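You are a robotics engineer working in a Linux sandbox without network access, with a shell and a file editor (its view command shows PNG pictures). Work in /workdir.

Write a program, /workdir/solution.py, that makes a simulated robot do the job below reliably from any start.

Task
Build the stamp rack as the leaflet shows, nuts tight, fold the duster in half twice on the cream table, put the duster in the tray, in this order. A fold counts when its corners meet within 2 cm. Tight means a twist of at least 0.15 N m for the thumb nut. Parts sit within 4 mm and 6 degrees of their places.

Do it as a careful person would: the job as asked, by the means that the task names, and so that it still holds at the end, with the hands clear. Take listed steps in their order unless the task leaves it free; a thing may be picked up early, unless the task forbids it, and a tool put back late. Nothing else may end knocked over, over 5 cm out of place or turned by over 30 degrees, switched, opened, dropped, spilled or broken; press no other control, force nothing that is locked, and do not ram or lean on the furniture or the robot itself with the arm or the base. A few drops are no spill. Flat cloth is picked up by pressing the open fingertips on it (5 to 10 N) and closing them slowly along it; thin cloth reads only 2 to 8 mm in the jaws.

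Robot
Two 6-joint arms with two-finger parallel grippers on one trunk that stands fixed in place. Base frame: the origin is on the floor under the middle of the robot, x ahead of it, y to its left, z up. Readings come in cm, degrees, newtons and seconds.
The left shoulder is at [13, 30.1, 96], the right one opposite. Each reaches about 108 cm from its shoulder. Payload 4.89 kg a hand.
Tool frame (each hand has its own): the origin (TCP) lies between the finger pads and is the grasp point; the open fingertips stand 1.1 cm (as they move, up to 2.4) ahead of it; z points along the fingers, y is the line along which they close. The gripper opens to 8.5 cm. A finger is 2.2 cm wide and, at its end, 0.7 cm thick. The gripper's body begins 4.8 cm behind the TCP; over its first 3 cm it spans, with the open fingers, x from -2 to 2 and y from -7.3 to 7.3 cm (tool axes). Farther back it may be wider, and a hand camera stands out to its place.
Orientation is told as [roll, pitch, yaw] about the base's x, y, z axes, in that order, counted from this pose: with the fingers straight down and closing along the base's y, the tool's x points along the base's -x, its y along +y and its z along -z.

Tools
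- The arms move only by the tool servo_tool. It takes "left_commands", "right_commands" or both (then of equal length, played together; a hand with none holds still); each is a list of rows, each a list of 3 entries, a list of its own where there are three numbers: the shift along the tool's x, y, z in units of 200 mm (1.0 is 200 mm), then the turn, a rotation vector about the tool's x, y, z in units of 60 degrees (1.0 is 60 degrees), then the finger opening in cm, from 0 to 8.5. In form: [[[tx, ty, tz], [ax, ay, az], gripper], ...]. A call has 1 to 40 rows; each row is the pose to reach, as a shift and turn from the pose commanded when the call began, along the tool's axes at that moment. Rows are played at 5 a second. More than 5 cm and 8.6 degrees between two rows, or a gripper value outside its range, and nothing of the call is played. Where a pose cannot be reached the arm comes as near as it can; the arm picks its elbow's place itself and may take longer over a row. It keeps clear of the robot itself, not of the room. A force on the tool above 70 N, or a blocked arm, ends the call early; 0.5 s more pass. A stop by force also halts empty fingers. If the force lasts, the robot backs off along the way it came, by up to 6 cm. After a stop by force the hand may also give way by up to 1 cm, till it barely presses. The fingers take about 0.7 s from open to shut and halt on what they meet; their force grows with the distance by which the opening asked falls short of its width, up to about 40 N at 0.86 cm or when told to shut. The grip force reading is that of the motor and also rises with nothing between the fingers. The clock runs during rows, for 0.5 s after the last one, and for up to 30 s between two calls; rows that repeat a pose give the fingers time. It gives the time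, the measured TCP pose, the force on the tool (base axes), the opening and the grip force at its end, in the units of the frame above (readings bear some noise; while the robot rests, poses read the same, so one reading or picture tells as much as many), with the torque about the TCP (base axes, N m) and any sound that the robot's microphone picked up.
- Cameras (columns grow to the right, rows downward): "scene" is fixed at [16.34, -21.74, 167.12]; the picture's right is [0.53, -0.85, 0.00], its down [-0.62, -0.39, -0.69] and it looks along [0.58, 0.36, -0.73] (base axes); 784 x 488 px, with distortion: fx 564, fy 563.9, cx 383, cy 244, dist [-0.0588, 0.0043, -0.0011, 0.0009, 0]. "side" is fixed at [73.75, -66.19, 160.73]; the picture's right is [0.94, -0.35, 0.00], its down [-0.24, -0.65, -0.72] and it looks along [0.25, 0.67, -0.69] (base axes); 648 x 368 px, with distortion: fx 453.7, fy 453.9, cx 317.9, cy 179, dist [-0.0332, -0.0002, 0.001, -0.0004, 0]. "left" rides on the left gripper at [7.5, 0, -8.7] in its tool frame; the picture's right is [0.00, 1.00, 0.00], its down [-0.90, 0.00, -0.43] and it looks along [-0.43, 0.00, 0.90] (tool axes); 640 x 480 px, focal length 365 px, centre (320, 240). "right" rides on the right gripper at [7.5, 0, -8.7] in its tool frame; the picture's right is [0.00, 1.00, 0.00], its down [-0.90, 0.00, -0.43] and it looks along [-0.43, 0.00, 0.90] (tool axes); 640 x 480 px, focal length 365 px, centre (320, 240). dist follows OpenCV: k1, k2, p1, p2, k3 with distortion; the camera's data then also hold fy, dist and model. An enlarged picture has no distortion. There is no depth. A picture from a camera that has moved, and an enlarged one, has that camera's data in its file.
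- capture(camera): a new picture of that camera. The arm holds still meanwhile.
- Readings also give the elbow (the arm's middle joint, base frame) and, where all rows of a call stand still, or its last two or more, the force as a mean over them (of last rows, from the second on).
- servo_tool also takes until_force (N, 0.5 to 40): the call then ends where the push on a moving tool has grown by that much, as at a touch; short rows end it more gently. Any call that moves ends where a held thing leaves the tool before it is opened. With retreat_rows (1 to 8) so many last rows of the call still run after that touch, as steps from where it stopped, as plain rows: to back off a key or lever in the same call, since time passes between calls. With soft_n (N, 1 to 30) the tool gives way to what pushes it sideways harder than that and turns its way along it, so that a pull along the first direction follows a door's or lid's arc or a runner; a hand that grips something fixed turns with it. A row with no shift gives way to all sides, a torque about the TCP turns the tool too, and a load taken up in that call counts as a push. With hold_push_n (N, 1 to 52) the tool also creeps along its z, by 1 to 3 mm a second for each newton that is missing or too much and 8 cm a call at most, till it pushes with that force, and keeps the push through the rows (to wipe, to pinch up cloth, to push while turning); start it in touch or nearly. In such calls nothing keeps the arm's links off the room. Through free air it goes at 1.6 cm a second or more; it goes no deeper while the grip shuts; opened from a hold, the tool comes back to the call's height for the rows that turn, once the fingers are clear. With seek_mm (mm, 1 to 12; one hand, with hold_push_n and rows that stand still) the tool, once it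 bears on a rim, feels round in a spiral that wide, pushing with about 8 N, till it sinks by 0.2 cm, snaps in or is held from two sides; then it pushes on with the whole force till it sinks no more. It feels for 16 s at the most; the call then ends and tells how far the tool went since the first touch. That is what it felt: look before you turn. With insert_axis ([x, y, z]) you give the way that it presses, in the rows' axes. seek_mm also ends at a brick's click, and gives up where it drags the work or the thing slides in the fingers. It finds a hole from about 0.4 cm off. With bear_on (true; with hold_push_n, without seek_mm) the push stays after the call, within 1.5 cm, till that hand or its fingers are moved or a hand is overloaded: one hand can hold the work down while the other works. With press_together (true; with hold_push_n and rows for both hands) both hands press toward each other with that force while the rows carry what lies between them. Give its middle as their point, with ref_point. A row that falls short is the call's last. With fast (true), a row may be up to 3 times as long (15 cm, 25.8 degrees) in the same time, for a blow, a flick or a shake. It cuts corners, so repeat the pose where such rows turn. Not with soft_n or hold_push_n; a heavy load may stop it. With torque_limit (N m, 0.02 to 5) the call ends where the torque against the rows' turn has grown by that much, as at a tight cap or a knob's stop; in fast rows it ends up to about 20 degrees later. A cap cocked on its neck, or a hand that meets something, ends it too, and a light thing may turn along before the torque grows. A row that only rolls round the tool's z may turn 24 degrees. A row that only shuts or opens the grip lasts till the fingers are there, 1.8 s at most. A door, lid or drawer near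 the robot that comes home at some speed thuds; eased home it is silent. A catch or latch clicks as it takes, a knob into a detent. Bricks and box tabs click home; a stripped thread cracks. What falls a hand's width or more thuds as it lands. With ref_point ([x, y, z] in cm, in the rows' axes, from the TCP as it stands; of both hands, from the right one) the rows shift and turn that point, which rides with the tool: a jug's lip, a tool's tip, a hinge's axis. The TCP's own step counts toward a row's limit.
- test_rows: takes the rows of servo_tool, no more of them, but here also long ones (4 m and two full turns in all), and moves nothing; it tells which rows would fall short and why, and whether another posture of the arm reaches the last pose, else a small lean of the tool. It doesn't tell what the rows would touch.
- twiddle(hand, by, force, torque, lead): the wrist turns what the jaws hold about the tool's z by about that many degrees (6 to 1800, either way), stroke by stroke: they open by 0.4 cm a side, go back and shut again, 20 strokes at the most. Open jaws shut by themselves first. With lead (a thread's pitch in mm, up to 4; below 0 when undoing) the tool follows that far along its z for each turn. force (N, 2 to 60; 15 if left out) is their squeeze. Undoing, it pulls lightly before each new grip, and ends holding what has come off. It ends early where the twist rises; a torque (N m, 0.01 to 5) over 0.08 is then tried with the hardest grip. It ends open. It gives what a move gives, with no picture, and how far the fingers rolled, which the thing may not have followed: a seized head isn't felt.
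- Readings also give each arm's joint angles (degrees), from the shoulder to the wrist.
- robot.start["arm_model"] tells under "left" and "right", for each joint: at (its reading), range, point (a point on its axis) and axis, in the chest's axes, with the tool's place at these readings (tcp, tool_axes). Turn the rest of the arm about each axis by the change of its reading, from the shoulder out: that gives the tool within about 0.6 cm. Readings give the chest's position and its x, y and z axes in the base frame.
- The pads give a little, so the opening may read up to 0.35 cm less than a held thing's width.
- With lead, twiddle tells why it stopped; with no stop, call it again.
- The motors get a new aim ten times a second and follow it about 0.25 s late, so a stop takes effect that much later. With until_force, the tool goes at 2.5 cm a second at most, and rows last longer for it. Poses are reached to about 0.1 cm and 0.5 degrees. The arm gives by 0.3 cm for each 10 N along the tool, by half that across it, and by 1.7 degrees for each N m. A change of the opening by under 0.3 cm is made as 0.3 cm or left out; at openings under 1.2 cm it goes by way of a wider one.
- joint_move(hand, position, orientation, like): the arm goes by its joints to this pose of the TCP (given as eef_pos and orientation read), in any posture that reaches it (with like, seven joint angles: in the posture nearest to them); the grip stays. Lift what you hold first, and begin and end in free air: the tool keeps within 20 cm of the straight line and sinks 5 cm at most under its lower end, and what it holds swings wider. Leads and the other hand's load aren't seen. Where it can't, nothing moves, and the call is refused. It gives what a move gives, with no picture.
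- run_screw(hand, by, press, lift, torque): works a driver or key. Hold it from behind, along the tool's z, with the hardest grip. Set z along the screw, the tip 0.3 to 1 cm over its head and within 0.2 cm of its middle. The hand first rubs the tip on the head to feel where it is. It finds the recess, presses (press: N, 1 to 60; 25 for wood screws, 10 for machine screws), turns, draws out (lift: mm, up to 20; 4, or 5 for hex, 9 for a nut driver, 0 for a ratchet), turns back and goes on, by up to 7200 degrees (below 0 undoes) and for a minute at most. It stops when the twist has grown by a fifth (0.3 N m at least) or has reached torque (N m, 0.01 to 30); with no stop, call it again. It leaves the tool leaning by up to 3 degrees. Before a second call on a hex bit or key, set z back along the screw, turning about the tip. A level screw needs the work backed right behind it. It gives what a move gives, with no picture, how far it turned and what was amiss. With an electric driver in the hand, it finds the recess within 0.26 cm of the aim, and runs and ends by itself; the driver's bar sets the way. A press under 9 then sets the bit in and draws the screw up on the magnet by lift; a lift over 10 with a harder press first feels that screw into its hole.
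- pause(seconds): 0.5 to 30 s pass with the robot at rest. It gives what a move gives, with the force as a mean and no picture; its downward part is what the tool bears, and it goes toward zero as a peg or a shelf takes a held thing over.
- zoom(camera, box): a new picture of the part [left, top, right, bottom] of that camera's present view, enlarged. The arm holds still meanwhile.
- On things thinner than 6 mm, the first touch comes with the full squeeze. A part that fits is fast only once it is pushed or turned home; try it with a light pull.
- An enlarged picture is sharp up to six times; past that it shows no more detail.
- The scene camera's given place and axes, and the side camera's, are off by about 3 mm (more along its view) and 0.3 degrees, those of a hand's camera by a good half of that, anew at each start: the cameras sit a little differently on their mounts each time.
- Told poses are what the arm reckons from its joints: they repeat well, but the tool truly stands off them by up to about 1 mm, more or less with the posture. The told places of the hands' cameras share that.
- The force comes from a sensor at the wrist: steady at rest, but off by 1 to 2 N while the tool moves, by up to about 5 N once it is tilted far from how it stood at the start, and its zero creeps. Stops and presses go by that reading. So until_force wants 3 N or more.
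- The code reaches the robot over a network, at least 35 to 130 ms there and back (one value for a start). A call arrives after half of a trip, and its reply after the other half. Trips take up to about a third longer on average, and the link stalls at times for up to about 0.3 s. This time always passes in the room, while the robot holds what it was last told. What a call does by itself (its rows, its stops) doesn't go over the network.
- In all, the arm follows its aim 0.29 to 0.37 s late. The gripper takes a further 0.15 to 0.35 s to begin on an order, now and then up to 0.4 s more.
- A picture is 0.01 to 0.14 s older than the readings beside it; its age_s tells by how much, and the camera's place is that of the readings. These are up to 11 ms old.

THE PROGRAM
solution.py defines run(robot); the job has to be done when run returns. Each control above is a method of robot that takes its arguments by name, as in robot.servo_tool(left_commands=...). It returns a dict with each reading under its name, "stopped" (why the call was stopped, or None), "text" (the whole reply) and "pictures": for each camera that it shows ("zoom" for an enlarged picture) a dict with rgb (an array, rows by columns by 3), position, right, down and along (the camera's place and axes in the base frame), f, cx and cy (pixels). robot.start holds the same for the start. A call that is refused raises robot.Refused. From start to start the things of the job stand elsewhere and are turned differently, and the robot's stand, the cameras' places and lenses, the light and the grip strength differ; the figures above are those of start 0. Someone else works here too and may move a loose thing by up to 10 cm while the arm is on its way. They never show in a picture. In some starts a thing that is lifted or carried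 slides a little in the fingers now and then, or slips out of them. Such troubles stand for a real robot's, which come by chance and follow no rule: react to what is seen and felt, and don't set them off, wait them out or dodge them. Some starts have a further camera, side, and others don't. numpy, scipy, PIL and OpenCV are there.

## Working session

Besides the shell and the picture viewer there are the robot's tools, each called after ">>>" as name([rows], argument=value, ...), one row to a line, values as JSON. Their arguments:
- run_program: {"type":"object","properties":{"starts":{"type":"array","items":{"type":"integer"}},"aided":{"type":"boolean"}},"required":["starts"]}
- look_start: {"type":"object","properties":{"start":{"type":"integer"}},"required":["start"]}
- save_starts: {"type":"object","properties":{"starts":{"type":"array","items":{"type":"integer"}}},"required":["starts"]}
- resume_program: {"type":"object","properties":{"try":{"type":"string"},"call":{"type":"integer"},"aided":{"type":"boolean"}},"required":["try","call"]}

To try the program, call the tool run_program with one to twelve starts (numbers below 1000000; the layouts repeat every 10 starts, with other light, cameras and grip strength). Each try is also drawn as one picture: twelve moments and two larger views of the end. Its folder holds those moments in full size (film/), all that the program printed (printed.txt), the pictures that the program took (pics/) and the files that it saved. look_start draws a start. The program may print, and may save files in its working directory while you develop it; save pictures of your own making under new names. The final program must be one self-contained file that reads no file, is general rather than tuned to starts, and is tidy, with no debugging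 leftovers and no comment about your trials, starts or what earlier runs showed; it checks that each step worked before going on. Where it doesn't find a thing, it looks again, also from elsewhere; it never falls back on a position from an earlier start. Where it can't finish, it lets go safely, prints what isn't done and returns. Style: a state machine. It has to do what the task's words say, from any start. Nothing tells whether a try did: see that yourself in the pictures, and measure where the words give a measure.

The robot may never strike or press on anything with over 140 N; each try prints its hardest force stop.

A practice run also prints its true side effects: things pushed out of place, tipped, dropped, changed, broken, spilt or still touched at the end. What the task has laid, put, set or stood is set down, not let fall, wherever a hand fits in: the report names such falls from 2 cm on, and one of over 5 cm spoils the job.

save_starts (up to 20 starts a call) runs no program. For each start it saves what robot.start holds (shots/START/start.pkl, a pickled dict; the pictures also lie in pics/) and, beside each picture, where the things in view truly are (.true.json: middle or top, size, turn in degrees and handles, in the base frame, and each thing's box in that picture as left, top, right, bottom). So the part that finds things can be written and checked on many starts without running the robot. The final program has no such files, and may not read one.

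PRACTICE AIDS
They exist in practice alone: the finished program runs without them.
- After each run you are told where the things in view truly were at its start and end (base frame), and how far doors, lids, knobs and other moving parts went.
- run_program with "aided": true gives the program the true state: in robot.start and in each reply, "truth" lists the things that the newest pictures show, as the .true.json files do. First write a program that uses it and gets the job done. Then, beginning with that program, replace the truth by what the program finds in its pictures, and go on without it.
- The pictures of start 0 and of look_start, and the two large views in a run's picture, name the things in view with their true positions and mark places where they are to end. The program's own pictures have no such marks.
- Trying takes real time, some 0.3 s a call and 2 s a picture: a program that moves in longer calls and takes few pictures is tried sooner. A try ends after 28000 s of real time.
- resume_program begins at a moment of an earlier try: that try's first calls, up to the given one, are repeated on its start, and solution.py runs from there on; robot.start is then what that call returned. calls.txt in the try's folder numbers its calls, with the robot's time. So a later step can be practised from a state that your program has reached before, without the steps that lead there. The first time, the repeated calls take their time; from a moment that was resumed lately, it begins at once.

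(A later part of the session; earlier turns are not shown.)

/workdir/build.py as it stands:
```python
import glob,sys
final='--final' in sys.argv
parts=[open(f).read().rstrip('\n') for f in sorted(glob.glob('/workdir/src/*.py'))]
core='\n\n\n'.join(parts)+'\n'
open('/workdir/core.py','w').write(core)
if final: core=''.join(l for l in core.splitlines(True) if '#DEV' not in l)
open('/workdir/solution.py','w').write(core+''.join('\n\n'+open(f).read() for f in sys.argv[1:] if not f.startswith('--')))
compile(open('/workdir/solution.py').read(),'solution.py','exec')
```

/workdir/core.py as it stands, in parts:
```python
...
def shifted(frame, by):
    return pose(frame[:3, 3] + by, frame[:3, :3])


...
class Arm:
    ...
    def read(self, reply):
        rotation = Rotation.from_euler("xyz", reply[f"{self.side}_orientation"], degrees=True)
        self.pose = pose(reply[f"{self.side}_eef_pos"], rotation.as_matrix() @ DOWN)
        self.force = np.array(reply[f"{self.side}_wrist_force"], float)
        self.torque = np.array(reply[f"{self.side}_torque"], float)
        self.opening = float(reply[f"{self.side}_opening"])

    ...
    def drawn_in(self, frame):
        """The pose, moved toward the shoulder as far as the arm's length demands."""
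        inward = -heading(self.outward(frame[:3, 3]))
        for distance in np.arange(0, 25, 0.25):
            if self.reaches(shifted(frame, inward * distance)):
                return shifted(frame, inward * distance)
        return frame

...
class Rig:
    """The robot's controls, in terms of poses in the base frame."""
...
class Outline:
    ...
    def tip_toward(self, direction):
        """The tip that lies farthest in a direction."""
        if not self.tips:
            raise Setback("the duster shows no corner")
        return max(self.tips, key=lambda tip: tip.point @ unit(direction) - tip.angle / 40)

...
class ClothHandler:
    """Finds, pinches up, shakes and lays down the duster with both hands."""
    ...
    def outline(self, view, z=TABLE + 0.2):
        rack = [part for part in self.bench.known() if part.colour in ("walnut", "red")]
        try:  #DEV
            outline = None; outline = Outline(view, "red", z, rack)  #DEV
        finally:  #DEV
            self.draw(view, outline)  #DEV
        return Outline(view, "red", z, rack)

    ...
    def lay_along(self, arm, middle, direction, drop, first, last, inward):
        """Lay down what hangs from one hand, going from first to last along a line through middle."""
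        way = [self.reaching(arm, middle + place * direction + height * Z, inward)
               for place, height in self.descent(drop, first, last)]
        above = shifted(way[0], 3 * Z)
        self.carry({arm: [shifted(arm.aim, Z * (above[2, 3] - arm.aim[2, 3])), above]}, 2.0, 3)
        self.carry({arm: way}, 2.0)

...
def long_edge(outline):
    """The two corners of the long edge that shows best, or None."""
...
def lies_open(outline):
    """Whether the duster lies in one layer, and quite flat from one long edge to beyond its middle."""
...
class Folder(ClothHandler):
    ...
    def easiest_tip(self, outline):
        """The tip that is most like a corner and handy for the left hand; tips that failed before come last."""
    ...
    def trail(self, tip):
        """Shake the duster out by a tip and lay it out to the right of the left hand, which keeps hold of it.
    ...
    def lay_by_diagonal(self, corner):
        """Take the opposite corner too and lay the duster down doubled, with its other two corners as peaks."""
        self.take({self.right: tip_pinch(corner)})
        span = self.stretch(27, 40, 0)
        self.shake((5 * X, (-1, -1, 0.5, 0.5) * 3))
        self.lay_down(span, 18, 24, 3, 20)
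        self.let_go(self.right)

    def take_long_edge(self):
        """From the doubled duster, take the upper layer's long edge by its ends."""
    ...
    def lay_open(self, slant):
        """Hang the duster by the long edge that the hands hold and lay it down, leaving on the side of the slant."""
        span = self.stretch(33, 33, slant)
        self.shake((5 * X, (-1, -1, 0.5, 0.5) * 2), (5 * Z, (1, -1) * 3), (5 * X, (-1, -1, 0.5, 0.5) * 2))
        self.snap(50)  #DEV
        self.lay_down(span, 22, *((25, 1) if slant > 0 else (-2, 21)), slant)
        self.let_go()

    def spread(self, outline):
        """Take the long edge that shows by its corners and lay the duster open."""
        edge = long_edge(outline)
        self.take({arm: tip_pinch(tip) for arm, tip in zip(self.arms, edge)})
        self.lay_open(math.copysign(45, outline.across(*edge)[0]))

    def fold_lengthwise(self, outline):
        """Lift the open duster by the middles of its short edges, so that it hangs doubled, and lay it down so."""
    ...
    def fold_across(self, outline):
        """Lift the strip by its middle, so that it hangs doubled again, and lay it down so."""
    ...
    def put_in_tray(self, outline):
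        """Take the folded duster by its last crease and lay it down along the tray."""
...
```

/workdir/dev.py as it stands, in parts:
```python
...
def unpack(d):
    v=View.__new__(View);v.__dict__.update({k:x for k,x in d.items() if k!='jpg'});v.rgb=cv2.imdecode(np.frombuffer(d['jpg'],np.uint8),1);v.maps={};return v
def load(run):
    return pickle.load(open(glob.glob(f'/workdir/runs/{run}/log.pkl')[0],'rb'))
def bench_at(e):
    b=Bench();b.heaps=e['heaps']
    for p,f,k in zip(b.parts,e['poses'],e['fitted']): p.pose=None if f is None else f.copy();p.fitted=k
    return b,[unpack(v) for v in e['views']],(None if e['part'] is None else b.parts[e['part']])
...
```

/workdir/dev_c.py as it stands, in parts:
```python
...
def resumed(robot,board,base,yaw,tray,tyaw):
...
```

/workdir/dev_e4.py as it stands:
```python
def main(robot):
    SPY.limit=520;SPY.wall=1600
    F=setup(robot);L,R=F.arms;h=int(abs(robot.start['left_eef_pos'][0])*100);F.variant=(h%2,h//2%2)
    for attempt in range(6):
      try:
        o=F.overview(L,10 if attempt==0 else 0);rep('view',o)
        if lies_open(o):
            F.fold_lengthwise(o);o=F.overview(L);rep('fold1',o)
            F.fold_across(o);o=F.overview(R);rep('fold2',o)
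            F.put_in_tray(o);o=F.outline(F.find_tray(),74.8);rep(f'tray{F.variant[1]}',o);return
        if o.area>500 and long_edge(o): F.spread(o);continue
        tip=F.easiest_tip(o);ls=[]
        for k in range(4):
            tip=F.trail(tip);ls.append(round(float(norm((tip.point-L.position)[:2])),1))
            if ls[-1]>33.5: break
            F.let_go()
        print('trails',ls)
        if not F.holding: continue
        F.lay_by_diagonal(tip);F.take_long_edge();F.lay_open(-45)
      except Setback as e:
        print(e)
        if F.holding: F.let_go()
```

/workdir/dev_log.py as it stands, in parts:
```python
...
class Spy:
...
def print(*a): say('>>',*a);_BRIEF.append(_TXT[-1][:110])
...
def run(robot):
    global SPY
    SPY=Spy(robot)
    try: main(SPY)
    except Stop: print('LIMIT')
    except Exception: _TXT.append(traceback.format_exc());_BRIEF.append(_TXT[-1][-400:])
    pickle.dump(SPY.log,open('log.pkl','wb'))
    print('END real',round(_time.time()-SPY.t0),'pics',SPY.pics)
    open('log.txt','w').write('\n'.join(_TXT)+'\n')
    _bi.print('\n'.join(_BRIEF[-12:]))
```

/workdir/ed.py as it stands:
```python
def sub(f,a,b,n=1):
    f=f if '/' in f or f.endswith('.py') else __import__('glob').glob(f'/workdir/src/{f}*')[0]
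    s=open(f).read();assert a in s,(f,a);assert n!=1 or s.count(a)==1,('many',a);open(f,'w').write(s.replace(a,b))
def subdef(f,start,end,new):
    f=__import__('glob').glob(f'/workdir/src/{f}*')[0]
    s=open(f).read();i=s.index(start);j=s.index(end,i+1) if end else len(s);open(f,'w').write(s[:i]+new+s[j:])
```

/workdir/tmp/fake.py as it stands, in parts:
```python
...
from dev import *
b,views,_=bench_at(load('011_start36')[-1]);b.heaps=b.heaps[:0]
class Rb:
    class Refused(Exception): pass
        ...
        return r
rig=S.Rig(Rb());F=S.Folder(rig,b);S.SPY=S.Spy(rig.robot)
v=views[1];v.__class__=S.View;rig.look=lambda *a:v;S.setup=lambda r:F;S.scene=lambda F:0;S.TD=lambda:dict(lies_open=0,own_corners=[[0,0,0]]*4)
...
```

```bash
cd /workdir; export PYTHONPATH=$PYTHONPATH:/workdir; python3 - <<'E'
s=open('tmp/fake.py').read()
s=s[:s.index("rig=S.Rig(Rb())")].replace("b,views,_=bench_at(load('011_start36')[-1]);b.heaps=b.heaps[:0]\n","")
s+='''
F=S.resumed(Rb(),(74.29,59.7),(90.52,47.73),0,(81.85,-10.04),-65.7);rig=F.rig;S.SPY=S.Spy(rig.robot);S.TD=lambda:None;S.ClothHandler.snap=lambda *a:0
def use(r,n):
    v=unpack(load(r+'_start50')[n]['views'][0]);v.__class__=S.View;rig.look=lambda *a:v;return F.outline(v)
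exec(open('tmp/fake_main.py').read())
'''
open('tmp/fake.py','w').write(s)
E
cat > tmp/fake_main.py <<'E'
import time
o=use('013',1);t0=time.time();t=F.easiest_tip(o);print(t,time.time()-t0);F.trail(t)
o=use('026',8);F.lay_by_diagonal(o.tip_toward(-Y))
o=use('013',6);print(S.long_edge(o));F.take_long_edge();F.lay_open(-45)
o=use('019',0);print(S.long_edge(o),S.lies_open(o),o.area);F.spread(o)
o=use('019',10);print(S.long_edge(o),S.lies_open(o));F.fold_lengthwise(o)
o=use('022',4);F.fold_across(o)
o=use('024',3);F.put_in_tray(o);F.variant=(1,1);F.put_in_tray(o)
E
python3 tmp/fake.py 2>&1 | tail -30
```

```text
Tip(point=array([90.05, 15.26, 74.2 ]), inward=array([-0.47,  0.88,  0.  ]), angle=np.float64(93.27020925571034), sharpness=np.float64(78.44401317531457)) 0.0949246883392334
Traceback (most recent call last):
  File "/workdir/tmp/fake.py", line 23, in <module>
    exec(open('tmp/fake_main.py').read())
    ~~~~^^^^^^^^^^^^^^^^^^^^^^^^^^^^^^^^^
  File "<string>", line 2, in <module>
  File "/workdir/solution.py", line 2340, in trail
    self.shake((7 * Y, (1, 1, -1, -1) * 3), (7 * Z, (0, -1) + (1, -1) * 3 + (0,)), (7 * Y, (1, 1, -1, -1) * 3))
    ~~~~~~~~~~^^^^^^^^^^^^^^^^^^^^^^^^^^^^^^^^^^^^^^^^^^^^^^^^^^^^^^^^^^^^^^^^^^^^^^^^^^^^^^^^^^^^^^^^^^^^^^^^^
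  File "/workdir/solution.py", line 2234, in shake
    self.rig.play({arm: [(shifted(arm.aim, shift), 0.0) for shift in shifts] for arm in self.holding}, fast=True)
    ~~~~~~~~~~~~~^^^^^^^^^^^^^^^^^^^^^^^^^^^^^^^^^^^^^^^^^^^^^^^^^^^^^^^^^^^^^^^^^^^^^^^^^^^^^^^^^^^^^^^^^^^^^^^^
  File "/workdir/solution.py", line 503, in play
    stopped = self.servo(commands, **options)
  File "/workdir/solution.py", line 486, in servo
    self.reply = self.robot.servo_tool(**rows, **options)
                 ~~~~~~~~~~~~~~~~~~~~~^^^^^^^^^^^^^^^^^^^
  File "/workdir/tmp/fake.py", line 14, in servo_tool
    p=p0@pose(np.array(t)*20,turn(np.array(a)*60));assert norm(p[:3,3]-last[:3,3])<=5 and norm(turn_vector(last[:3,:3].T@p[:3,:3]))<8.6 and 0<=g<=8.5
                                                          ^^^^^^^^^^^^^^^^^^^^^^^^^^^^^^^^^^^^^^^^^^^^^^^^^^^^^^^^^^^^^^^^^^^^^^^^^^^^^^^^^^^^^^^^^^^
AssertionError
```

```bash
cd /workdir; export PYTHONPATH=$PYTHONPATH:/workdir; sed -i "s/last\[:3,3\])<=5 and/last[:3,3])<=(15 if k.get('fast') else 5) and/" tmp/fake.py; sed -i 's/print(S.long_edge(o)/print(bool(S.long_edge(o))/; s/print(t,time/print(time/' tmp/fake_main.py; python3 tmp/fake.py 2>&1 | tail -30 | cut -c1-200
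```

```text
0.10058951377868652
False
True False 524.6443920935235
True True
unreach right [70.68 24.72 97.3 ]
```

```bash
cd /workdir; export PYTHONPATH=$PYTHONPATH:/workdir; python3 - <<'E'
from ed import *
sub('80','[shifted(arm.aim, Z * (above[2, 3] - arm.aim[2, 3])), above]','[arm.drawn_in(shifted(arm.aim, Z * (above[2, 3] - arm.aim[2, 3]))), above]')
E
sed -i 's/_BRIEF\[-12:\]/_BRIEF[-9:]/' dev_log.py; python3 build.py dev_log.py dev_c.py dev_e4.py; python3 tmp/fake.py 2>&1 | tail -3 | cut -c1-200
```

```text
False
True False 524.6443920935235
True True
```

>>> run_program(starts=[60,61,62,63,64,65,66,67,68,69], aided=true)

```text
start 60: the program ran to its end; ended at 525 s after 165 calls; force stops 0; side effects: duster is still touched; picture: runs/027_start60/film.png
truly, at the start (base frame, cm): stamp rack base middle [90.7, 48.0, 75.1], turned -90.0 degrees; small ink pad middle [90.5, 68.0, 74.8], turned -90.0 degrees; rack post middle [81.5, 69.0, 80.0], turned -90.0 degrees; rack post middle [81.5, 51.0, 80.0], turned -90.0 degrees; slotted bar middle [67.5, 60.0, 76.9], turned -90.0 degrees; round stamp middle [80.5, 60.0, 78.5], turned -90.0 degrees; round stamp middle [73.7, 43.9, 76.9], turned -76.0 degrees; round stamp middle [80.5, 64.6, 78.5], turned -90.0 degrees; thumb nut middle [83.6, 73.4, 74.7], turned -115.0 degrees; thumb nut middle [62.2, 51.2, 74.7], turned -169.0 degrees; stamp knob middle [87.6, 62.7, 75.1], turned -34.0 degrees; stamp knob middle [74.0, 60.0, 76.7], turned 90.0 degrees; stamp knob middle [76.1, 52.8, 76.7], turned -120.0 degrees; duster middle [82.4, 24.0, 75.9], its own corners [[76.5, 17.2, 74.1], [73.1, 26.1, 75.0], [86.7, 27.1, 74.1], [90.4, 15.4, 74.1]], 32% lying open; cream table top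 [98.5, 29.0, 74.0], turned -90.0 degrees; duster tray top [82.2, -10.0, 74.4], turned -65.0 degrees
truly, at the end (base frame, cm): stamp rack base middle [90.7, 48.0, 75.1], turned -90.0 degrees; small ink pad middle [90.5, 68.0, 74.8], turned -90.0 degrees; rack post middle [81.5, 69.0, 80.0], turned -90.0 degrees; rack post middle [81.5, 51.0, 80.0], turned -90.0 degrees; slotted bar middle [67.5, 60.0, 76.9], turned -90.0 degrees; round stamp middle [80.5, 60.0, 78.5], turned -90.0 degrees; round stamp middle [66.8, 84.2, 76.9], turned -79.0 degrees; round stamp middle [80.5, 64.6, 78.5], turned -90.0 degrees; thumb nut middle [83.6, 73.4, 74.7], turned -115.0 degrees; thumb nut middle [62.2, 51.2, 74.7], turned -169.0 degrees; stamp knob middle [87.6, 62.7, 75.1], turned -34.0 degrees; stamp knob middle [74.0, 60.0, 76.7], turned 90.0 degrees; stamp knob middle [76.1, 52.8, 76.7], turned -120.0 degrees; duster middle [72.2, 16.2, 101.1], its own corners [[71.9, 12.6, 99.5], [67.8, 18.1, 82.6], [77.3, 14.5, 89.7], [73.5, 19.3, 119.9]], 15% lying open; cream table top [98.5, 29.0, 74.0], turned -90.0 degrees; duster tray top [82.2, -10.0, 74.4], turned -65.0 degrees
[20 26s] >> view 267 20.4x17.5 [ 9.6 12.3 13.7 14.  14.2 20.4]
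[74 210s] >> trails [32.6, 30.7, 32.5, 32.0]
[76 214s] >> view 333 34.4x14.9 [ 3.7 11.1 19.  21.6 29.7 32.6]
[130 411s] >> trails [33.2, 33.0, 31.1, 30.5]
[132 415s] >> view 329 34.9x11.3 [ 3.4  7.1 27.7 27.9 30.9 31.2]
[165 525s] >> LIMIT
[165 525s] >> END real 1380 pics 33

start 61: the program ran to its end; ended at 523 s after 180 calls; force stops 0; side effects: none; picture: runs/027_start61/film.png
truly, at the start (base frame, cm): stamp rack base middle [95.4, 47.2, 75.1], turned -90.0 degrees; small ink pad middle [97.6, 65.9, 74.8], turned -70.0 degrees; rack post middle [86.5, 64.0, 80.0], turned -90.0 degrees; rack post middle [86.5, 46.0, 80.0], turned -90.0 degrees; slotted bar middle [72.5, 55.0, 76.9], turned -90.0 degrees; round stamp middle [85.5, 55.0, 78.5], turned -90.0 degrees; round stamp middle [78.8, 63.8, 78.5], turned 44.0 degrees; round stamp middle [85.5, 59.6, 78.5], turned -90.0 degrees; thumb nut middle [74.1, 39.8, 74.7], turned 69.0 degrees; thumb nut middle [85.4, 39.1, 74.7], turned -44.0 degrees; stamp knob middle [97.0, 71.2, 75.1], turned 21.0 degrees; stamp knob middle [79.0, 55.0, 76.7], turned 90.0 degrees; stamp knob middle [65.2, 52.0, 75.1], turned -142.0 degrees; duster middle [83.2, 11.2, 75.8], its own corners [[77.2, 2.0, 74.1], [75.5, 13.2, 75.9], [88.6, 15.6, 74.1], [93.4, 7.1, 74.4]], 29% lying open; cream table top [103.5, 24.0, 74.0], turned -90.0 degrees; duster tray top [81.7, -15.4, 74.4], turned -84.0 degrees
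truly, at the end (base frame, cm): stamp rack base middle [95.4, 47.2, 75.1], turned -90.0 degrees; small ink pad middle [97.6, 65.9, 74.8], turned -70.0 degrees; rack post middle [86.5, 64.0, 80.0], turned -90.0 degrees; rack post middle [86.5, 46.0, 80.0], turned -90.0 degrees; slotted bar middle [72.5, 55.0, 76.9], turned -90.0 degrees; round stamp middle [85.5, 55.0, 78.5], turned -90.0 degrees; round stamp middle [78.8, 63.8, 78.5], turned 44.0 degrees; round stamp middle [85.5, 59.6, 78.5], turned -90.0 degrees; thumb nut middle [71.5, 79.0, 74.7], turned -13.0 degrees; thumb nut middle [75.7, 78.6, 74.7], turned -135.0 degrees; stamp knob middle [97.0, 71.2, 75.1], turned 21.0 degrees; stamp knob middle [79.0, 55.0, 76.7], turned 90.0 degrees; stamp knob middle [65.2, 52.0, 75.1], turned -142.0 degrees; duster middle [69.2, 20.8, 74.9], its own corners [[68.1, 0.3, 75.0], [77.6, 28.2, 75.4], [69.8, 41.7, 75.5], [78.7, 13.1, 74.1]], 44% lying open; cream table top [103.5, 24.0, 74.0], turned -90.0 degrees; duster tray top [81.7, -15.4, 74.4], turned -84.0 degrees
[25 43s] >> view 237 19.1x17.5 [ 9.8 11.5 13.4 17.  17.7 19. ]
[80 219s] >> trails [29.7, 29.7, 32.7, 31.9]
[82 223s] >> view 299 36.2x13.0 [ 8.7  8.9 13.3 20.2 20.9 28.6]
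[134 391s] >> trails [30.7, 31.6, 29.6, 28.6]
[136 395s] >> view 293 32.1x11.7 [ 4.3  8.1 22.2 24.9 28.7 30.6]
[161 478s] >> trails [31.7, 34.6]
[177 515s] >> the doubled duster does not show its two free corners
[180 523s] >> LIMIT
[180 523s] >> END real 1350 pics 34

start 62: the program ran to its end; ended at 521 s after 188 calls; force stops 0; side effects: duster is still touched; picture: runs/027_start62/film.png
truly, at the start (base frame, cm): stamp rack base middle [94.9, 41.6, 75.1], turned -91.0 degrees; small ink pad middle [89.6, 62.4, 74.8], turned -101.0 degrees; rack post middle [81.5, 64.0, 80.0], turned -90.0 degrees; rack post middle [81.5, 46.0, 80.0], turned -90.0 degrees; slotted bar middle [67.5, 55.0, 76.9], turned -90.0 degrees; round stamp middle [80.5, 55.0, 78.5], turned -90.0 degrees; round stamp middle [86.8, 53.0, 75.4], turned -180.0 degrees; round stamp middle [80.5, 59.6, 78.5], turned -90.0 degrees; thumb nut middle [71.3, 68.7, 75.2], turned 179.0 degrees; thumb nut middle [88.4, 72.0, 74.7], turned -73.0 degrees; stamp knob middle [76.8, 43.4, 76.7], turned 3.0 degrees; stamp knob middle [74.0, 55.0, 76.7], turned 90.0 degrees; stamp knob middle [60.2, 53.9, 75.1], turned 81.0 degrees; duster middle [86.0, 9.7, 76.0], its own corners [[78.9, 2.6, 74.1], [79.4, 14.1, 76.5], [92.1, 12.5, 74.1], [92.6, 1.4, 74.2]], 29% lying open; cream table top [98.5, 24.0, 74.0], turned -90.0 degrees; duster tray top [77.7, -13.9, 74.4], turned -51.0 degrees
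truly, at the end (base frame, cm): stamp rack base middle [94.9, 41.6, 75.1], turned -91.0 degrees; small ink pad middle [89.6, 62.4, 74.8], turned -101.0 degrees; rack post middle [81.5, 64.0, 80.0], turned -90.0 degrees; rack post middle [81.5, 46.0, 80.0], turned -90.0 degrees; slotted bar middle [67.5, 55.0, 76.9], turned -90.0 degrees; round stamp middle [80.5, 55.0, 78.5], turned -90.0 degrees; round stamp middle [86.8, 53.0, 75.4], turned -180.0 degrees; round stamp middle [80.5, 59.6, 78.5], turned -90.0 degrees; thumb nut middle [71.3, 68.7, 75.2], turned 179.0 degrees; thumb nut middle [88.4, 72.0, 74.7], turned -73.0 degrees; stamp knob middle [76.8, 43.4, 76.7], turned 3.0 degrees; stamp knob middle [74.0, 55.0, 76.7], turned 90.0 degrees; stamp knob middle [60.2, 53.9, 75.1], turned 81.0 degrees; duster middle [69.4, 18.2, 74.6], its own corners [[75.4, 27.5, 74.1], [73.7, 26.8, 74.3], [75.2, 24.7, 74.1], [74.0, 26.5, 74.9]], 27% lying open; cream table top [98.5, 24.0, 74.0], turned -90.0 degrees; duster tray top [77.7, -13.9, 74.4], turned -51.0 degrees
[125 367s] >> the doubled duster does not show its two free corners
[129 376s] >> view 566 35.0x24.4 [11.6 19.8 24.3 30.6 31.5 38.5]
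[148 422s] >> view 687 35.1x20.8 [19.9 21.2 33.7 34.7 39.8 40. ]
[165 466s] >> fold1 420 35.9x12.2 [ 1.4  2.2 34.6 34.7 35.2 35.4]
[180 507s] >> fold2 223 18.7x13.0 [0.5 1.9 1.9 2.6 2.8 2.9]
[182 511s] >> the duster's corner is no longer where it was
[184 514s] >> view 227 18.7x13.2 [0.5 1.9 1.9 2.6 2.8 2.9]
[188 521s] >> LIMIT
[188 521s] >> END real 1394 pics 42

start 63: the program ran to its end; ended at 524 s after 185 calls; force stops 0; side effects: duster is still touched; picture: runs/027_start63/film.png
truly, at the start (base frame, cm): stamp rack base middle [98.6, 39.3, 75.1], turned -97.0 degrees; small ink pad middle [95.9, 57.0, 74.8], turned -95.0 degrees; rack post middle [86.5, 59.0, 80.0], turned -90.0 degrees; rack post middle [86.5, 41.0, 80.0], turned -90.0 degrees; slotted bar middle [72.5, 50.0, 76.9], turned -90.0 degrees; round stamp middle [85.5, 50.0, 78.5], turned -90.0 degrees; round stamp middle [75.9, 35.8, 76.9], turned -66.0 degrees; round stamp middle [85.5, 54.6, 78.5], turned -90.0 degrees; thumb nut middle [88.6, 34.5, 74.7], turned 10.0 degrees; thumb nut middle [79.2, 63.9, 75.2], turned -6.0 degrees; stamp knob middle [82.5, 31.0, 75.1], turned 129.0 degrees; stamp knob middle [79.0, 50.0, 76.7], turned 90.0 degrees; stamp knob middle [94.5, 63.5, 75.1], turned 15.0 degrees; duster middle [92.5, 12.8, 75.7], its own corners [[87.4, 2.7, 74.1], [84.5, 14.2, 76.2], [95.0, 18.3, 74.1], [104.7, 8.1, 74.5]], 36% lying open; cream table top [103.5, 19.0, 74.0], turned -90.0 degrees; duster tray top [85.1, -16.9, 74.4], turned -79.0 degrees
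truly, at the end (base frame, cm): stamp rack base middle [98.6, 39.3, 75.1], turned -97.0 degrees; small ink pad middle [95.9, 57.0, 74.8], turned -95.0 degrees; rack post middle [86.5, 59.0, 80.0], turned -90.0 degrees; rack post middle [86.5, 41.0, 80.0], turned -90.0 degrees; slotted bar middle [72.5, 50.0, 76.9], turned -90.0 degrees; round stamp middle [85.5, 50.0, 78.5], turned -90.0 degrees; round stamp middle [71.4, 73.9, 76.9], turned -154.0 degrees; round stamp middle [85.5, 54.6, 78.5], turned -90.0 degrees; thumb nut middle [75.6, 74.0, 74.7], turned -74.0 degrees; thumb nut middle [79.2, 63.9, 75.2], turned -6.0 degrees; stamp knob middle [79.3, 73.6, 75.1], turned 128.0 degrees; stamp knob middle [79.0, 50.0, 76.7], turned 90.0 degrees; stamp knob middle [94.5, 63.5, 75.1], turned 15.0 degrees; duster middle [76.7, 5.2, 99.3], its own corners [[79.6, 9.7, 115.2], [76.8, 4.8, 89.7], [77.4, 2.3, 79.3], [81.3, 7.5, 99.7]], 12% lying open; cream table top [103.5, 19.0, 74.0], turned -90.0 degrees; duster tray top [85.1, -16.9, 74.4], turned -79.0 degrees
[74 188s] >> view 348 43.3x15.9 [13.5 18.4 19.6 27.7 31.9 43.2]
[86 228s] >> trails [39.7]
[102 268s] >> the doubled duster does not show its two free corners
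[106 277s] >> view 346 43.6x14.6 [12.1 17.8 18.5 28.3 29.7 43.4]
[118 319s] >> trails [39.8]
[134 360s] >> the doubled duster does not show its two free corners
[138 369s] >> view 360 42.9x14.3 [12.8 15.5 21.4 27.8 31.8 43.2]
[185 524s] >> LIMIT
[185 524s] >> END real 1322 pics 34

start 64: the program ran to its end; ended at 522 s after 187 calls; force stops 0; side effects: duster is still touched; picture: runs/027_start64/film.png
truly, at the start (base frame, cm): stamp rack base middle [95.8, 41.4, 75.1], turned -93.0 degrees; small ink pad middle [98.2, 61.9, 74.8], turned -83.0 degrees; rack post middle [86.5, 59.0, 80.0], turned -90.0 degrees; rack post middle [86.5, 41.0, 80.0], turned -90.0 degrees; slotted bar middle [72.5, 50.0, 76.9], turned -90.0 degrees; round stamp middle [85.5, 50.0, 78.5], turned -90.0 degrees; round stamp middle [99.4, 65.4, 76.4], turned 156.0 degrees; round stamp middle [85.5, 54.6, 78.5], turned -90.0 degrees; thumb nut middle [82.4, 41.0, 76.3], turned 107.0 degrees; thumb nut middle [64.9, 44.5, 74.7], turned -92.0 degrees; stamp knob middle [87.4, 36.5, 75.1], turned -120.0 degrees; stamp knob middle [79.0, 50.0, 76.7], turned 90.0 degrees; stamp knob middle [72.8, 29.5, 75.2], turned -137.0 degrees; duster middle [86.4, 9.7, 75.6], its own corners [[81.6, 0.6, 74.1], [77.9, 10.7, 74.1], [91.4, 14.9, 74.1], [97.9, 7.7, 74.4]], 33% lying open; cream table top [103.5, 19.0, 74.0], turned -90.0 degrees; duster tray top [86.6, -19.5, 74.4], turned -107.0 degrees
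truly, at the end (base frame, cm): stamp rack base middle [95.8, 41.4, 75.1], turned -93.0 degrees; small ink pad middle [98.2, 61.9, 74.8], turned -83.0 degrees; rack post middle [86.5, 59.0, 80.0], turned -90.0 degrees; rack post middle [86.5, 41.0, 80.0], turned -90.0 degrees; slotted bar middle [72.5, 50.0, 76.9], turned -90.0 degrees; round stamp middle [85.5, 50.0, 78.5], turned -90.0 degrees; round stamp middle [99.4, 65.4, 76.4], turned 156.0 degrees; round stamp middle [85.5, 54.6, 78.5], turned -90.0 degrees; thumb nut middle [82.4, 41.0, 76.3], turned 107.0 degrees; thumb nut middle [64.9, 44.5, 74.7], turned -92.0 degrees; stamp knob middle [71.9, 73.6, 75.1], turned 148.0 degrees; stamp knob middle [79.0, 50.0, 76.7], turned 90.0 degrees; stamp knob middle [71.0, 21.4, 75.1], turned -7.0 degrees; duster middle [78.2, 16.2, 97.2], its own corners [[78.0, 24.2, 86.5], [78.1, -5.7, 102.9], [78.9, 8.2, 84.3], [80.2, 36.7, 99.6]], 18% lying open; cream table top [103.5, 19.0, 74.0], turned -90.0 degrees; duster tray top [86.6, -19.5, 74.4], turned -107.0 degrees
[25 43s] >> view 269 20.6x19.0 [ 9.7 10.8 14.1 17.3 17.8 20.2]
[80 222s] >> trails [25.5, 33.3, 33.0, 33.6]
[118 317s] >> view 605 30.1x23.0 [13.7 19.2 26.8 28.4 31.9 32.2]
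[129 358s] >> trails [35.0]
[166 456s] >> view 432 30.7x21.4 [14.3 17.8 19.4 20.6 31.7 33. ]
[177 492s] >> trails [34.6]
[187 522s] >> LIMIT
[187 522s] >> END real 1339 pics 38

start 65: the program ran to its end; ended at 187 s after 80 calls; force stops 0; side effects: duster on the floor; picture: runs/027_start65/film.png
truly, at the start (base frame, cm): stamp rack base middle [91.3, 39.4, 75.1], turned -89.0 degrees; small ink pad middle [92.0, 58.9, 74.8], turned -76.0 degrees; rack post middle [81.5, 59.0, 80.0], turned -90.0 degrees; rack post middle [81.5, 41.0, 80.0], turned -90.0 degrees; slotted bar middle [67.5, 50.0, 76.9], turned -90.0 degrees; round stamp middle [80.5, 50.0, 78.5], turned -90.0 degrees; round stamp middle [85.2, 36.6, 75.6], turned -54.0 degrees; round stamp middle [80.5, 54.6, 78.5], turned -90.0 degrees; thumb nut middle [73.3, 64.3, 74.7], turned 36.0 degrees; thumb nut middle [95.7, 61.8, 74.7], turned -127.0 degrees; stamp knob middle [74.6, 31.4, 75.1], turned 179.0 degrees; stamp knob middle [74.0, 50.0, 76.7], turned 90.0 degrees; stamp knob middle [90.6, 52.9, 75.1], turned 164.0 degrees; duster middle [81.3, 7.0, 75.7], its own corners [[70.6, 1.3, 74.1], [73.6, 13.3, 75.0], [87.1, 8.0, 74.1], [81.7, -0.1, 76.6]], 34% lying open; cream table top [98.5, 19.0, 74.0], turned -90.0 degrees; duster tray top [78.1, -20.2, 74.4], turned -84.0 degrees
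truly, at the end (base frame, cm): stamp rack base middle [92.2, 39.6, 75.1], turned -88.0 degrees; small ink pad middle [92.0, 58.9, 74.8], turned -76.0 degrees; rack post middle [81.5, 59.0, 80.0], turned -90.0 degrees; rack post middle [81.5, 41.0, 80.0], turned -90.0 degrees; slotted bar middle [67.5, 50.0, 76.9], turned -90.0 degrees; round stamp middle [80.5, 50.0, 78.5], turned -90.0 degrees; round stamp middle [85.8, 37.2, 75.6], turned -45.0 degrees; round stamp middle [80.5, 54.6, 78.5], turned -90.0 degrees; thumb nut middle [73.3, 64.3, 74.7], turned 36.0 degrees; thumb nut middle [95.7, 61.8, 74.7], turned -127.0 degrees; stamp knob middle [70.7, 74.1, 75.1], turned 178.0 degrees; stamp knob middle [74.0, 50.0, 76.7], turned 90.0 degrees; stamp knob middle [90.6, 52.9, 75.1], turned 164.0 degrees; duster middle [59.7, 22.8, 1.3], its own corners [[55.2, 6.9, 0.1], [60.1, 24.0, 0.1], [67.8, 32.2, 0.1], [74.1, 17.0, 0.5]], 46% lying open; cream table top [98.5, 19.0, 74.0], turned -90.0 degrees; duster tray top [78.1, -20.2, 74.4], turned -84.0 degrees
[27 46s] >> the duster's corner is no longer where it was
[29 50s] >> view 271 19.8x18.9 [10.1 11.5 12.4 14.5 15.7 17.8]
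[54 131s] >> trails [27.3, 33.8]
[70 172s] >> the doubled duster does not show its two free corners
[74 182s] >> nothing large and red is in sight
[76 183s] >> nothing large and red is in sight
[78 185s] >> nothing large and red is in sight
[80 186s] >> nothing large and red is in sight
[80 186s] >> END real 440 pics 22

start 66: the program ran to its end; ended at 372 s after 147 calls; force stops 0; side effects: none; picture: runs/027_start66/film.png
truly, at the start (base frame, cm): stamp rack base middle [92.4, 40.3, 75.1], turned -77.0 degrees; small ink pad middle [91.9, 64.5, 74.8], turned -65.0 degrees; rack post middle [81.5, 64.0, 80.0], turned -90.0 degrees; rack post middle [81.5, 46.0, 80.0], turned -90.0 degrees; slotted bar middle [67.5, 55.0, 76.9], turned -90.0 degrees; round stamp middle [80.5, 55.0, 78.5], turned -90.0 degrees; round stamp middle [69.5, 72.3, 76.9], turned 36.0 degrees; round stamp middle [80.5, 59.6, 78.5], turned -90.0 degrees; thumb nut middle [75.0, 64.5, 76.3], turned 90.0 degrees; thumb nut middle [77.7, 35.4, 74.7], turned -25.0 degrees; stamp knob middle [76.5, 72.7, 75.1], turned 9.0 degrees; stamp knob middle [74.0, 55.0, 76.7], turned 90.0 degrees; stamp knob middle [90.6, 69.9, 75.2], turned -154.0 degrees; duster middle [83.9, 16.7, 75.8], its own corners [[79.1, 6.0, 74.1], [74.8, 15.0, 74.7], [89.9, 22.7, 74.1], [93.0, 15.7, 74.1]], 31% lying open; cream table top [98.5, 24.0, 74.0], turned -90.0 degrees; duster tray top [78.1, -15.1, 74.4], turned -103.0 degrees
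truly, at the end (base frame, cm): stamp rack base middle [92.4, 40.3, 75.1], turned -77.0 degrees; small ink pad middle [91.9, 64.5, 74.8], turned -65.0 degrees; rack post middle [81.5, 64.0, 80.0], turned -90.0 degrees; rack post middle [81.5, 46.0, 80.0], turned -90.0 degrees; slotted bar middle [67.5, 55.0, 76.9], turned -90.0 degrees; round stamp middle [80.5, 55.0, 78.5], turned -90.0 degrees; round stamp middle [69.5, 72.3, 76.9], turned 36.0 degrees; round stamp middle [80.5, 59.6, 78.5], turned -90.0 degrees; thumb nut middle [75.0, 64.5, 76.3], turned 90.0 degrees; thumb nut middle [66.4, 78.9, 74.7], turned -15.0 degrees; stamp knob middle [76.5, 72.7, 75.1], turned 9.0 degrees; stamp knob middle [74.0, 55.0, 76.7], turned 90.0 degrees; stamp knob middle [90.6, 69.9, 75.2], turned -154.0 degrees; duster middle [77.2, -15.7, 75.6], its own corners [[82.6, -8.6, 74.9], [85.8, -10.4, 74.5], [87.0, -13.1, 74.7], [79.9, -12.1, 74.5]], 25% lying open; cream table top [98.5, 24.0, 74.0], turned -90.0 degrees; duster tray top [78.1, -15.1, 74.4], turned -103.0 degrees
[20 28s] >> view 267 21.5x18.4 [ 7.7 10.  16.9 17.  18.2 19.9]
[45 120s] >> trails [23.9, 35.6]
[83 205s] >> view 501 33.1x22.8 [ 4.  23.1 30.4 32.6 34.7 35.3]
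[101 252s] >> view 726 34.9x24.3 [17.5 24.1 31.2 34.4 35.8 41.2]
[118 294s] >> fold1 437 36.0x13.0 [ 0.7  2.6 34.5 34.6 34.6 34.7]
[133 341s] >> fold2 219 18.9x13.5 [0.7 2.  2.4 3.7 4.8 5. ]
[147 372s] >> tray0 199 18.3x13.3 [3.  3.7 4.4 6.1 6.3 7.2]
[147 372s] >> END real 1032 pics 36

start 67: the program ran to its end; ended at 462 s after 171 calls; force stops 0; side effects: none; picture: runs/027_start67/film.png
truly, at the start (base frame, cm): stamp rack base middle [91.1, 51.8, 75.1], turned -93.0 degrees; small ink pad middle [90.8, 69.1, 74.8], turned -94.0 degrees; rack post middle [81.5, 69.0, 80.0], turned -90.0 degrees; rack post middle [81.5, 51.0, 80.0], turned -90.0 degrees; slotted bar middle [67.5, 60.0, 76.9], turned -90.0 degrees; round stamp middle [80.5, 60.0, 78.5], turned -90.0 degrees; round stamp middle [61.3, 59.9, 76.9], turned 66.0 degrees; round stamp middle [80.5, 64.6, 78.5], turned -90.0 degrees; thumb nut middle [93.1, 76.1, 74.7], turned 141.0 degrees; thumb nut middle [82.5, 54.9, 76.3], turned 74.0 degrees; stamp knob middle [78.8, 43.3, 75.1], turned 36.0 degrees; stamp knob middle [74.0, 60.0, 76.7], turned 90.0 degrees; stamp knob middle [77.8, 77.2, 75.1], turned -104.0 degrees; duster middle [85.2, 24.9, 75.8], its own corners [[79.4, 17.8, 74.1], [76.5, 26.5, 74.6], [91.5, 30.0, 74.1], [90.5, 14.0, 74.1]], 33% lying open; cream table top [98.5, 29.0, 74.0], turned -90.0 degrees; duster tray top [80.0, -9.5, 74.4], turned -87.0 degrees
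truly, at the end (base frame, cm): stamp rack base middle [91.1, 51.8, 75.1], turned -93.0 degrees; small ink pad middle [90.8, 69.1, 74.8], turned -94.0 degrees; rack post middle [81.5, 69.0, 80.0], turned -90.0 degrees; rack post middle [81.5, 51.0, 80.0], turned -90.0 degrees; slotted bar middle [67.5, 60.0, 76.9], turned -90.0 degrees; round stamp middle [80.5, 60.0, 78.5], turned -90.0 degrees; round stamp middle [61.3, 59.9, 76.9], turned 66.0 degrees; round stamp middle [80.5, 64.6, 78.5], turned -90.0 degrees; thumb nut middle [93.1, 76.1, 74.7], turned 141.0 degrees; thumb nut middle [82.5, 54.9, 76.3], turned 74.0 degrees; stamp knob middle [66.6, 84.0, 75.1], turned 33.0 degrees; stamp knob middle [74.0, 60.0, 76.7], turned 90.0 degrees; stamp knob middle [77.8, 77.2, 75.1], turned -104.0 degrees; duster middle [79.2, -9.0, 75.0], its own corners [[82.6, 1.5, 74.5], [82.0, 1.2, 74.5], [86.7, -2.8, 74.5], [84.3, -0.3, 74.6]], 28% lying open; cream table top [98.5, 29.0, 74.0], turned -90.0 degrees; duster tray top [80.0, -9.5, 74.4], turned -87.0 degrees
[20 28s] >> view 264 20.6x17.6 [ 9.2 11.7 15.4 16.  17.2 18.8]
[45 114s] >> trails [31.6, 37.5]
[80 205s] >> view 385 39.2x18.7 [12.8 20.4 20.6 21.1 31.9 39.7]
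[91 246s] >> trails [37.1]
[125 343s] >> view 823 35.6x24.3 [23.8 24.3 34.7 35.1 41.4 43.3]
[142 388s] >> fold1 418 36.0x12.0 [ 0.5  1.  35.3 35.5 35.6 35.8]
[157 431s] >> fold2 231 18.8x14.4 [0.4 0.6 0.8 4.9 4.9 5.1]
[171 462s] >> tray1 229 19.9x13.6 [0.7 2.5 2.7 3.5 5.9 6.2]
[171 462s] >> END real 1166 pics 39

start 68: the program ran to its end; ended at 523 s after 182 calls; force stops 0; side effects: duster is still touched; picture: runs/027_start68/film.png
truly, at the start (base frame, cm): stamp rack base middle [94.6, 53.1, 75.1], turned -90.0 degrees; small ink pad middle [90.1, 70.1, 74.8], turned -88.0 degrees; rack post middle [81.5, 74.0, 80.0], turned -90.0 degrees; rack post middle [81.5, 56.0, 80.0], turned -90.0 degrees; slotted bar middle [67.5, 65.0, 76.9], turned -90.0 degrees; round stamp middle [80.5, 65.0, 78.5], turned -90.0 degrees; round stamp middle [76.0, 50.6, 76.9], turned -86.0 degrees; round stamp middle [80.5, 69.6, 78.5], turned -90.0 degrees; thumb nut middle [91.9, 79.8, 74.7], turned -64.0 degrees; thumb nut middle [60.9, 66.4, 74.7], turned 48.0 degrees; stamp knob middle [68.1, 79.3, 75.1], turned 76.0 degrees; stamp knob middle [74.0, 65.0, 76.7], turned 90.0 degrees; stamp knob middle [84.4, 82.6, 75.1], turned -4.0 degrees; duster middle [78.7, 22.1, 76.0], its own corners [[72.4, 17.9, 74.1], [71.4, 27.4, 75.8], [83.4, 24.0, 74.1], [86.2, 13.7, 74.1]], 31% lying open; cream table top [98.5, 34.0, 74.0], turned -90.0 degrees; duster tray top [76.2, -5.1, 74.4], turned -70.0 degrees
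truly, at the end (base frame, cm): stamp rack base middle [94.6, 53.1, 75.1], turned -90.0 degrees; small ink pad middle [90.1, 70.1, 74.8], turned -88.0 degrees; rack post middle [81.5, 74.0, 80.0], turned -90.0 degrees; rack post middle [81.5, 56.0, 80.0], turned -90.0 degrees; slotted bar middle [67.5, 65.0, 76.9], turned -90.0 degrees; round stamp middle [80.5, 65.0, 78.5], turned -90.0 degrees; round stamp middle [66.5, 89.0, 76.9], turned -174.0 degrees; round stamp middle [80.5, 69.6, 78.5], turned -90.0 degrees; thumb nut middle [91.9, 79.8, 74.7], turned -64.0 degrees; thumb nut middle [60.9, 66.4, 74.7], turned 48.0 degrees; stamp knob middle [68.1, 79.3, 75.1], turned 76.0 degrees; stamp knob middle [74.0, 65.0, 76.7], turned 90.0 degrees; stamp knob middle [84.4, 82.6, 75.1], turned -4.0 degrees; duster middle [75.7, 28.7, 75.1], its own corners [[83.0, 45.3, 76.7], [80.9, 14.6, 74.1], [81.9, 18.3, 74.6], [61.0, 39.9, 74.2]], 45% lying open; cream table top [98.5, 34.0, 74.0], turned -90.0 degrees; duster tray top [76.2, -5.1, 74.4], turned -70.0 degrees
[20 31s] >> view 262 18.7x18.2 [ 9.7 10.7 12.6 12.6 14.4 20.2]
[77 222s] >> trails [23.2, 29.1, 33.0, 31.6]
[79 226s] >> view 387 34.0x17.5 [ 4.1 16.1 16.9 17.3 18.5 34.1]
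[91 266s] >> trails [35.8]
[129 362s] >> view 433 31.1x20.2 [ 7.2 19.2 23.5 30.2 30.5 34.4]
[140 401s] >> trails [33.7]
[177 499s] >> view 395 29.0x23.5 [ 3.9 23.9 27.4 30.1 31.1 32.1]
[182 523s] >> LIMIT
[182 523s] >> END real 1450 pics 39

start 69: the program ran to its end; ended at 521 s after 172 calls; force stops 0; side effects: duster is still touched; picture: runs/027_start69/film.png
truly, at the start (base frame, cm): stamp rack base middle [93.0, 42.6, 75.1], turned -104.0 degrees; small ink pad middle [90.2, 64.2, 74.8], turned -74.0 degrees; rack post middle [81.5, 64.0, 80.0], turned -90.0 degrees; rack post middle [81.5, 46.0, 80.0], turned -90.0 degrees; slotted bar middle [67.5, 55.0, 76.9], turned -90.0 degrees; round stamp middle [80.5, 55.0, 78.5], turned -90.0 degrees; round stamp middle [74.0, 39.4, 76.9], turned 53.0 degrees; round stamp middle [80.5, 59.6, 78.5], turned -90.0 degrees; thumb nut middle [77.6, 65.6, 76.3], turned 49.0 degrees; thumb nut middle [88.7, 73.3, 74.7], turned 46.0 degrees; stamp knob middle [81.2, 37.2, 75.1], turned 55.0 degrees; stamp knob middle [74.0, 55.0, 76.7], turned 90.0 degrees; stamp knob middle [99.5, 67.4, 75.1], turned -52.0 degrees; duster middle [86.3, 14.2, 75.4], its own corners [[81.3, 7.6, 74.1], [78.2, 16.0, 76.4], [91.8, 19.6, 74.1], [96.5, 11.1, 74.1]], 32% lying open; cream table top [98.5, 24.0, 74.0], turned -90.0 degrees; duster tray top [81.6, -14.4, 74.4], turned -73.0 degrees
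truly, at the end (base frame, cm): stamp rack base middle [93.0, 42.6, 75.1], turned -104.0 degrees; small ink pad middle [90.2, 64.2, 74.8], turned -74.0 degrees; rack post middle [81.5, 64.0, 80.0], turned -90.0 degrees; rack post middle [81.5, 46.0, 80.0], turned -90.0 degrees; slotted bar middle [67.5, 55.0, 76.9], turned -90.0 degrees; round stamp middle [80.5, 55.0, 78.5], turned -90.0 degrees; round stamp middle [67.1, 78.6, 76.9], turned -33.0 degrees; round stamp middle [80.5, 59.6, 78.5], turned -90.0 degrees; thumb nut middle [77.6, 65.6, 76.3], turned 49.0 degrees; thumb nut middle [88.7, 73.3, 74.7], turned 46.0 degrees; stamp knob middle [70.6, 78.6, 75.1], turned 57.0 degrees; stamp knob middle [74.0, 55.0, 76.7], turned 90.0 degrees; stamp knob middle [99.5, 67.4, 75.1], turned -52.0 degrees; duster middle [73.5, 19.2, 98.3], its own corners [[73.5, 42.0, 103.1], [72.1, 12.2, 88.1], [73.6, -2.4, 103.0], [75.0, 27.3, 89.1]], 14% lying open; cream table top [98.5, 24.0, 74.0], turned -90.0 degrees; duster tray top [81.6, -14.4, 74.4], turned -73.0 degrees
[25 41s] >> view 265 20.3x18.2 [ 9.2  9.7 14.3 15.6 15.9 19.1]
[77 218s] >> trails [29.5, 31.3, 29.1, 28.7]
[79 222s] >> view 273 31.7x11.2 [ 2.6  5.4 23.2 24.  25.4 25.8]
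[132 408s] >> trails [31.6, 32.9, 30.3, 38.3]
[148 448s] >> the doubled duster does not show its two free corners
[152 458s] >> view 353 42.8x14.1 [14.8 17.5 18.9 29.9 31.8 42.3]
[164 499s] >> trails [39.7]
[172 521s] >> LIMIT
[172 521s] >> END real 1327 pics 33
```

```bash
cd /workdir; rm -f tmp/a.png; python3 cs.py -10 $(for s in 60 61 62 63 64 65 66 67 68 69; do echo 027_$s:top; done)
```

```text
(no output)
```

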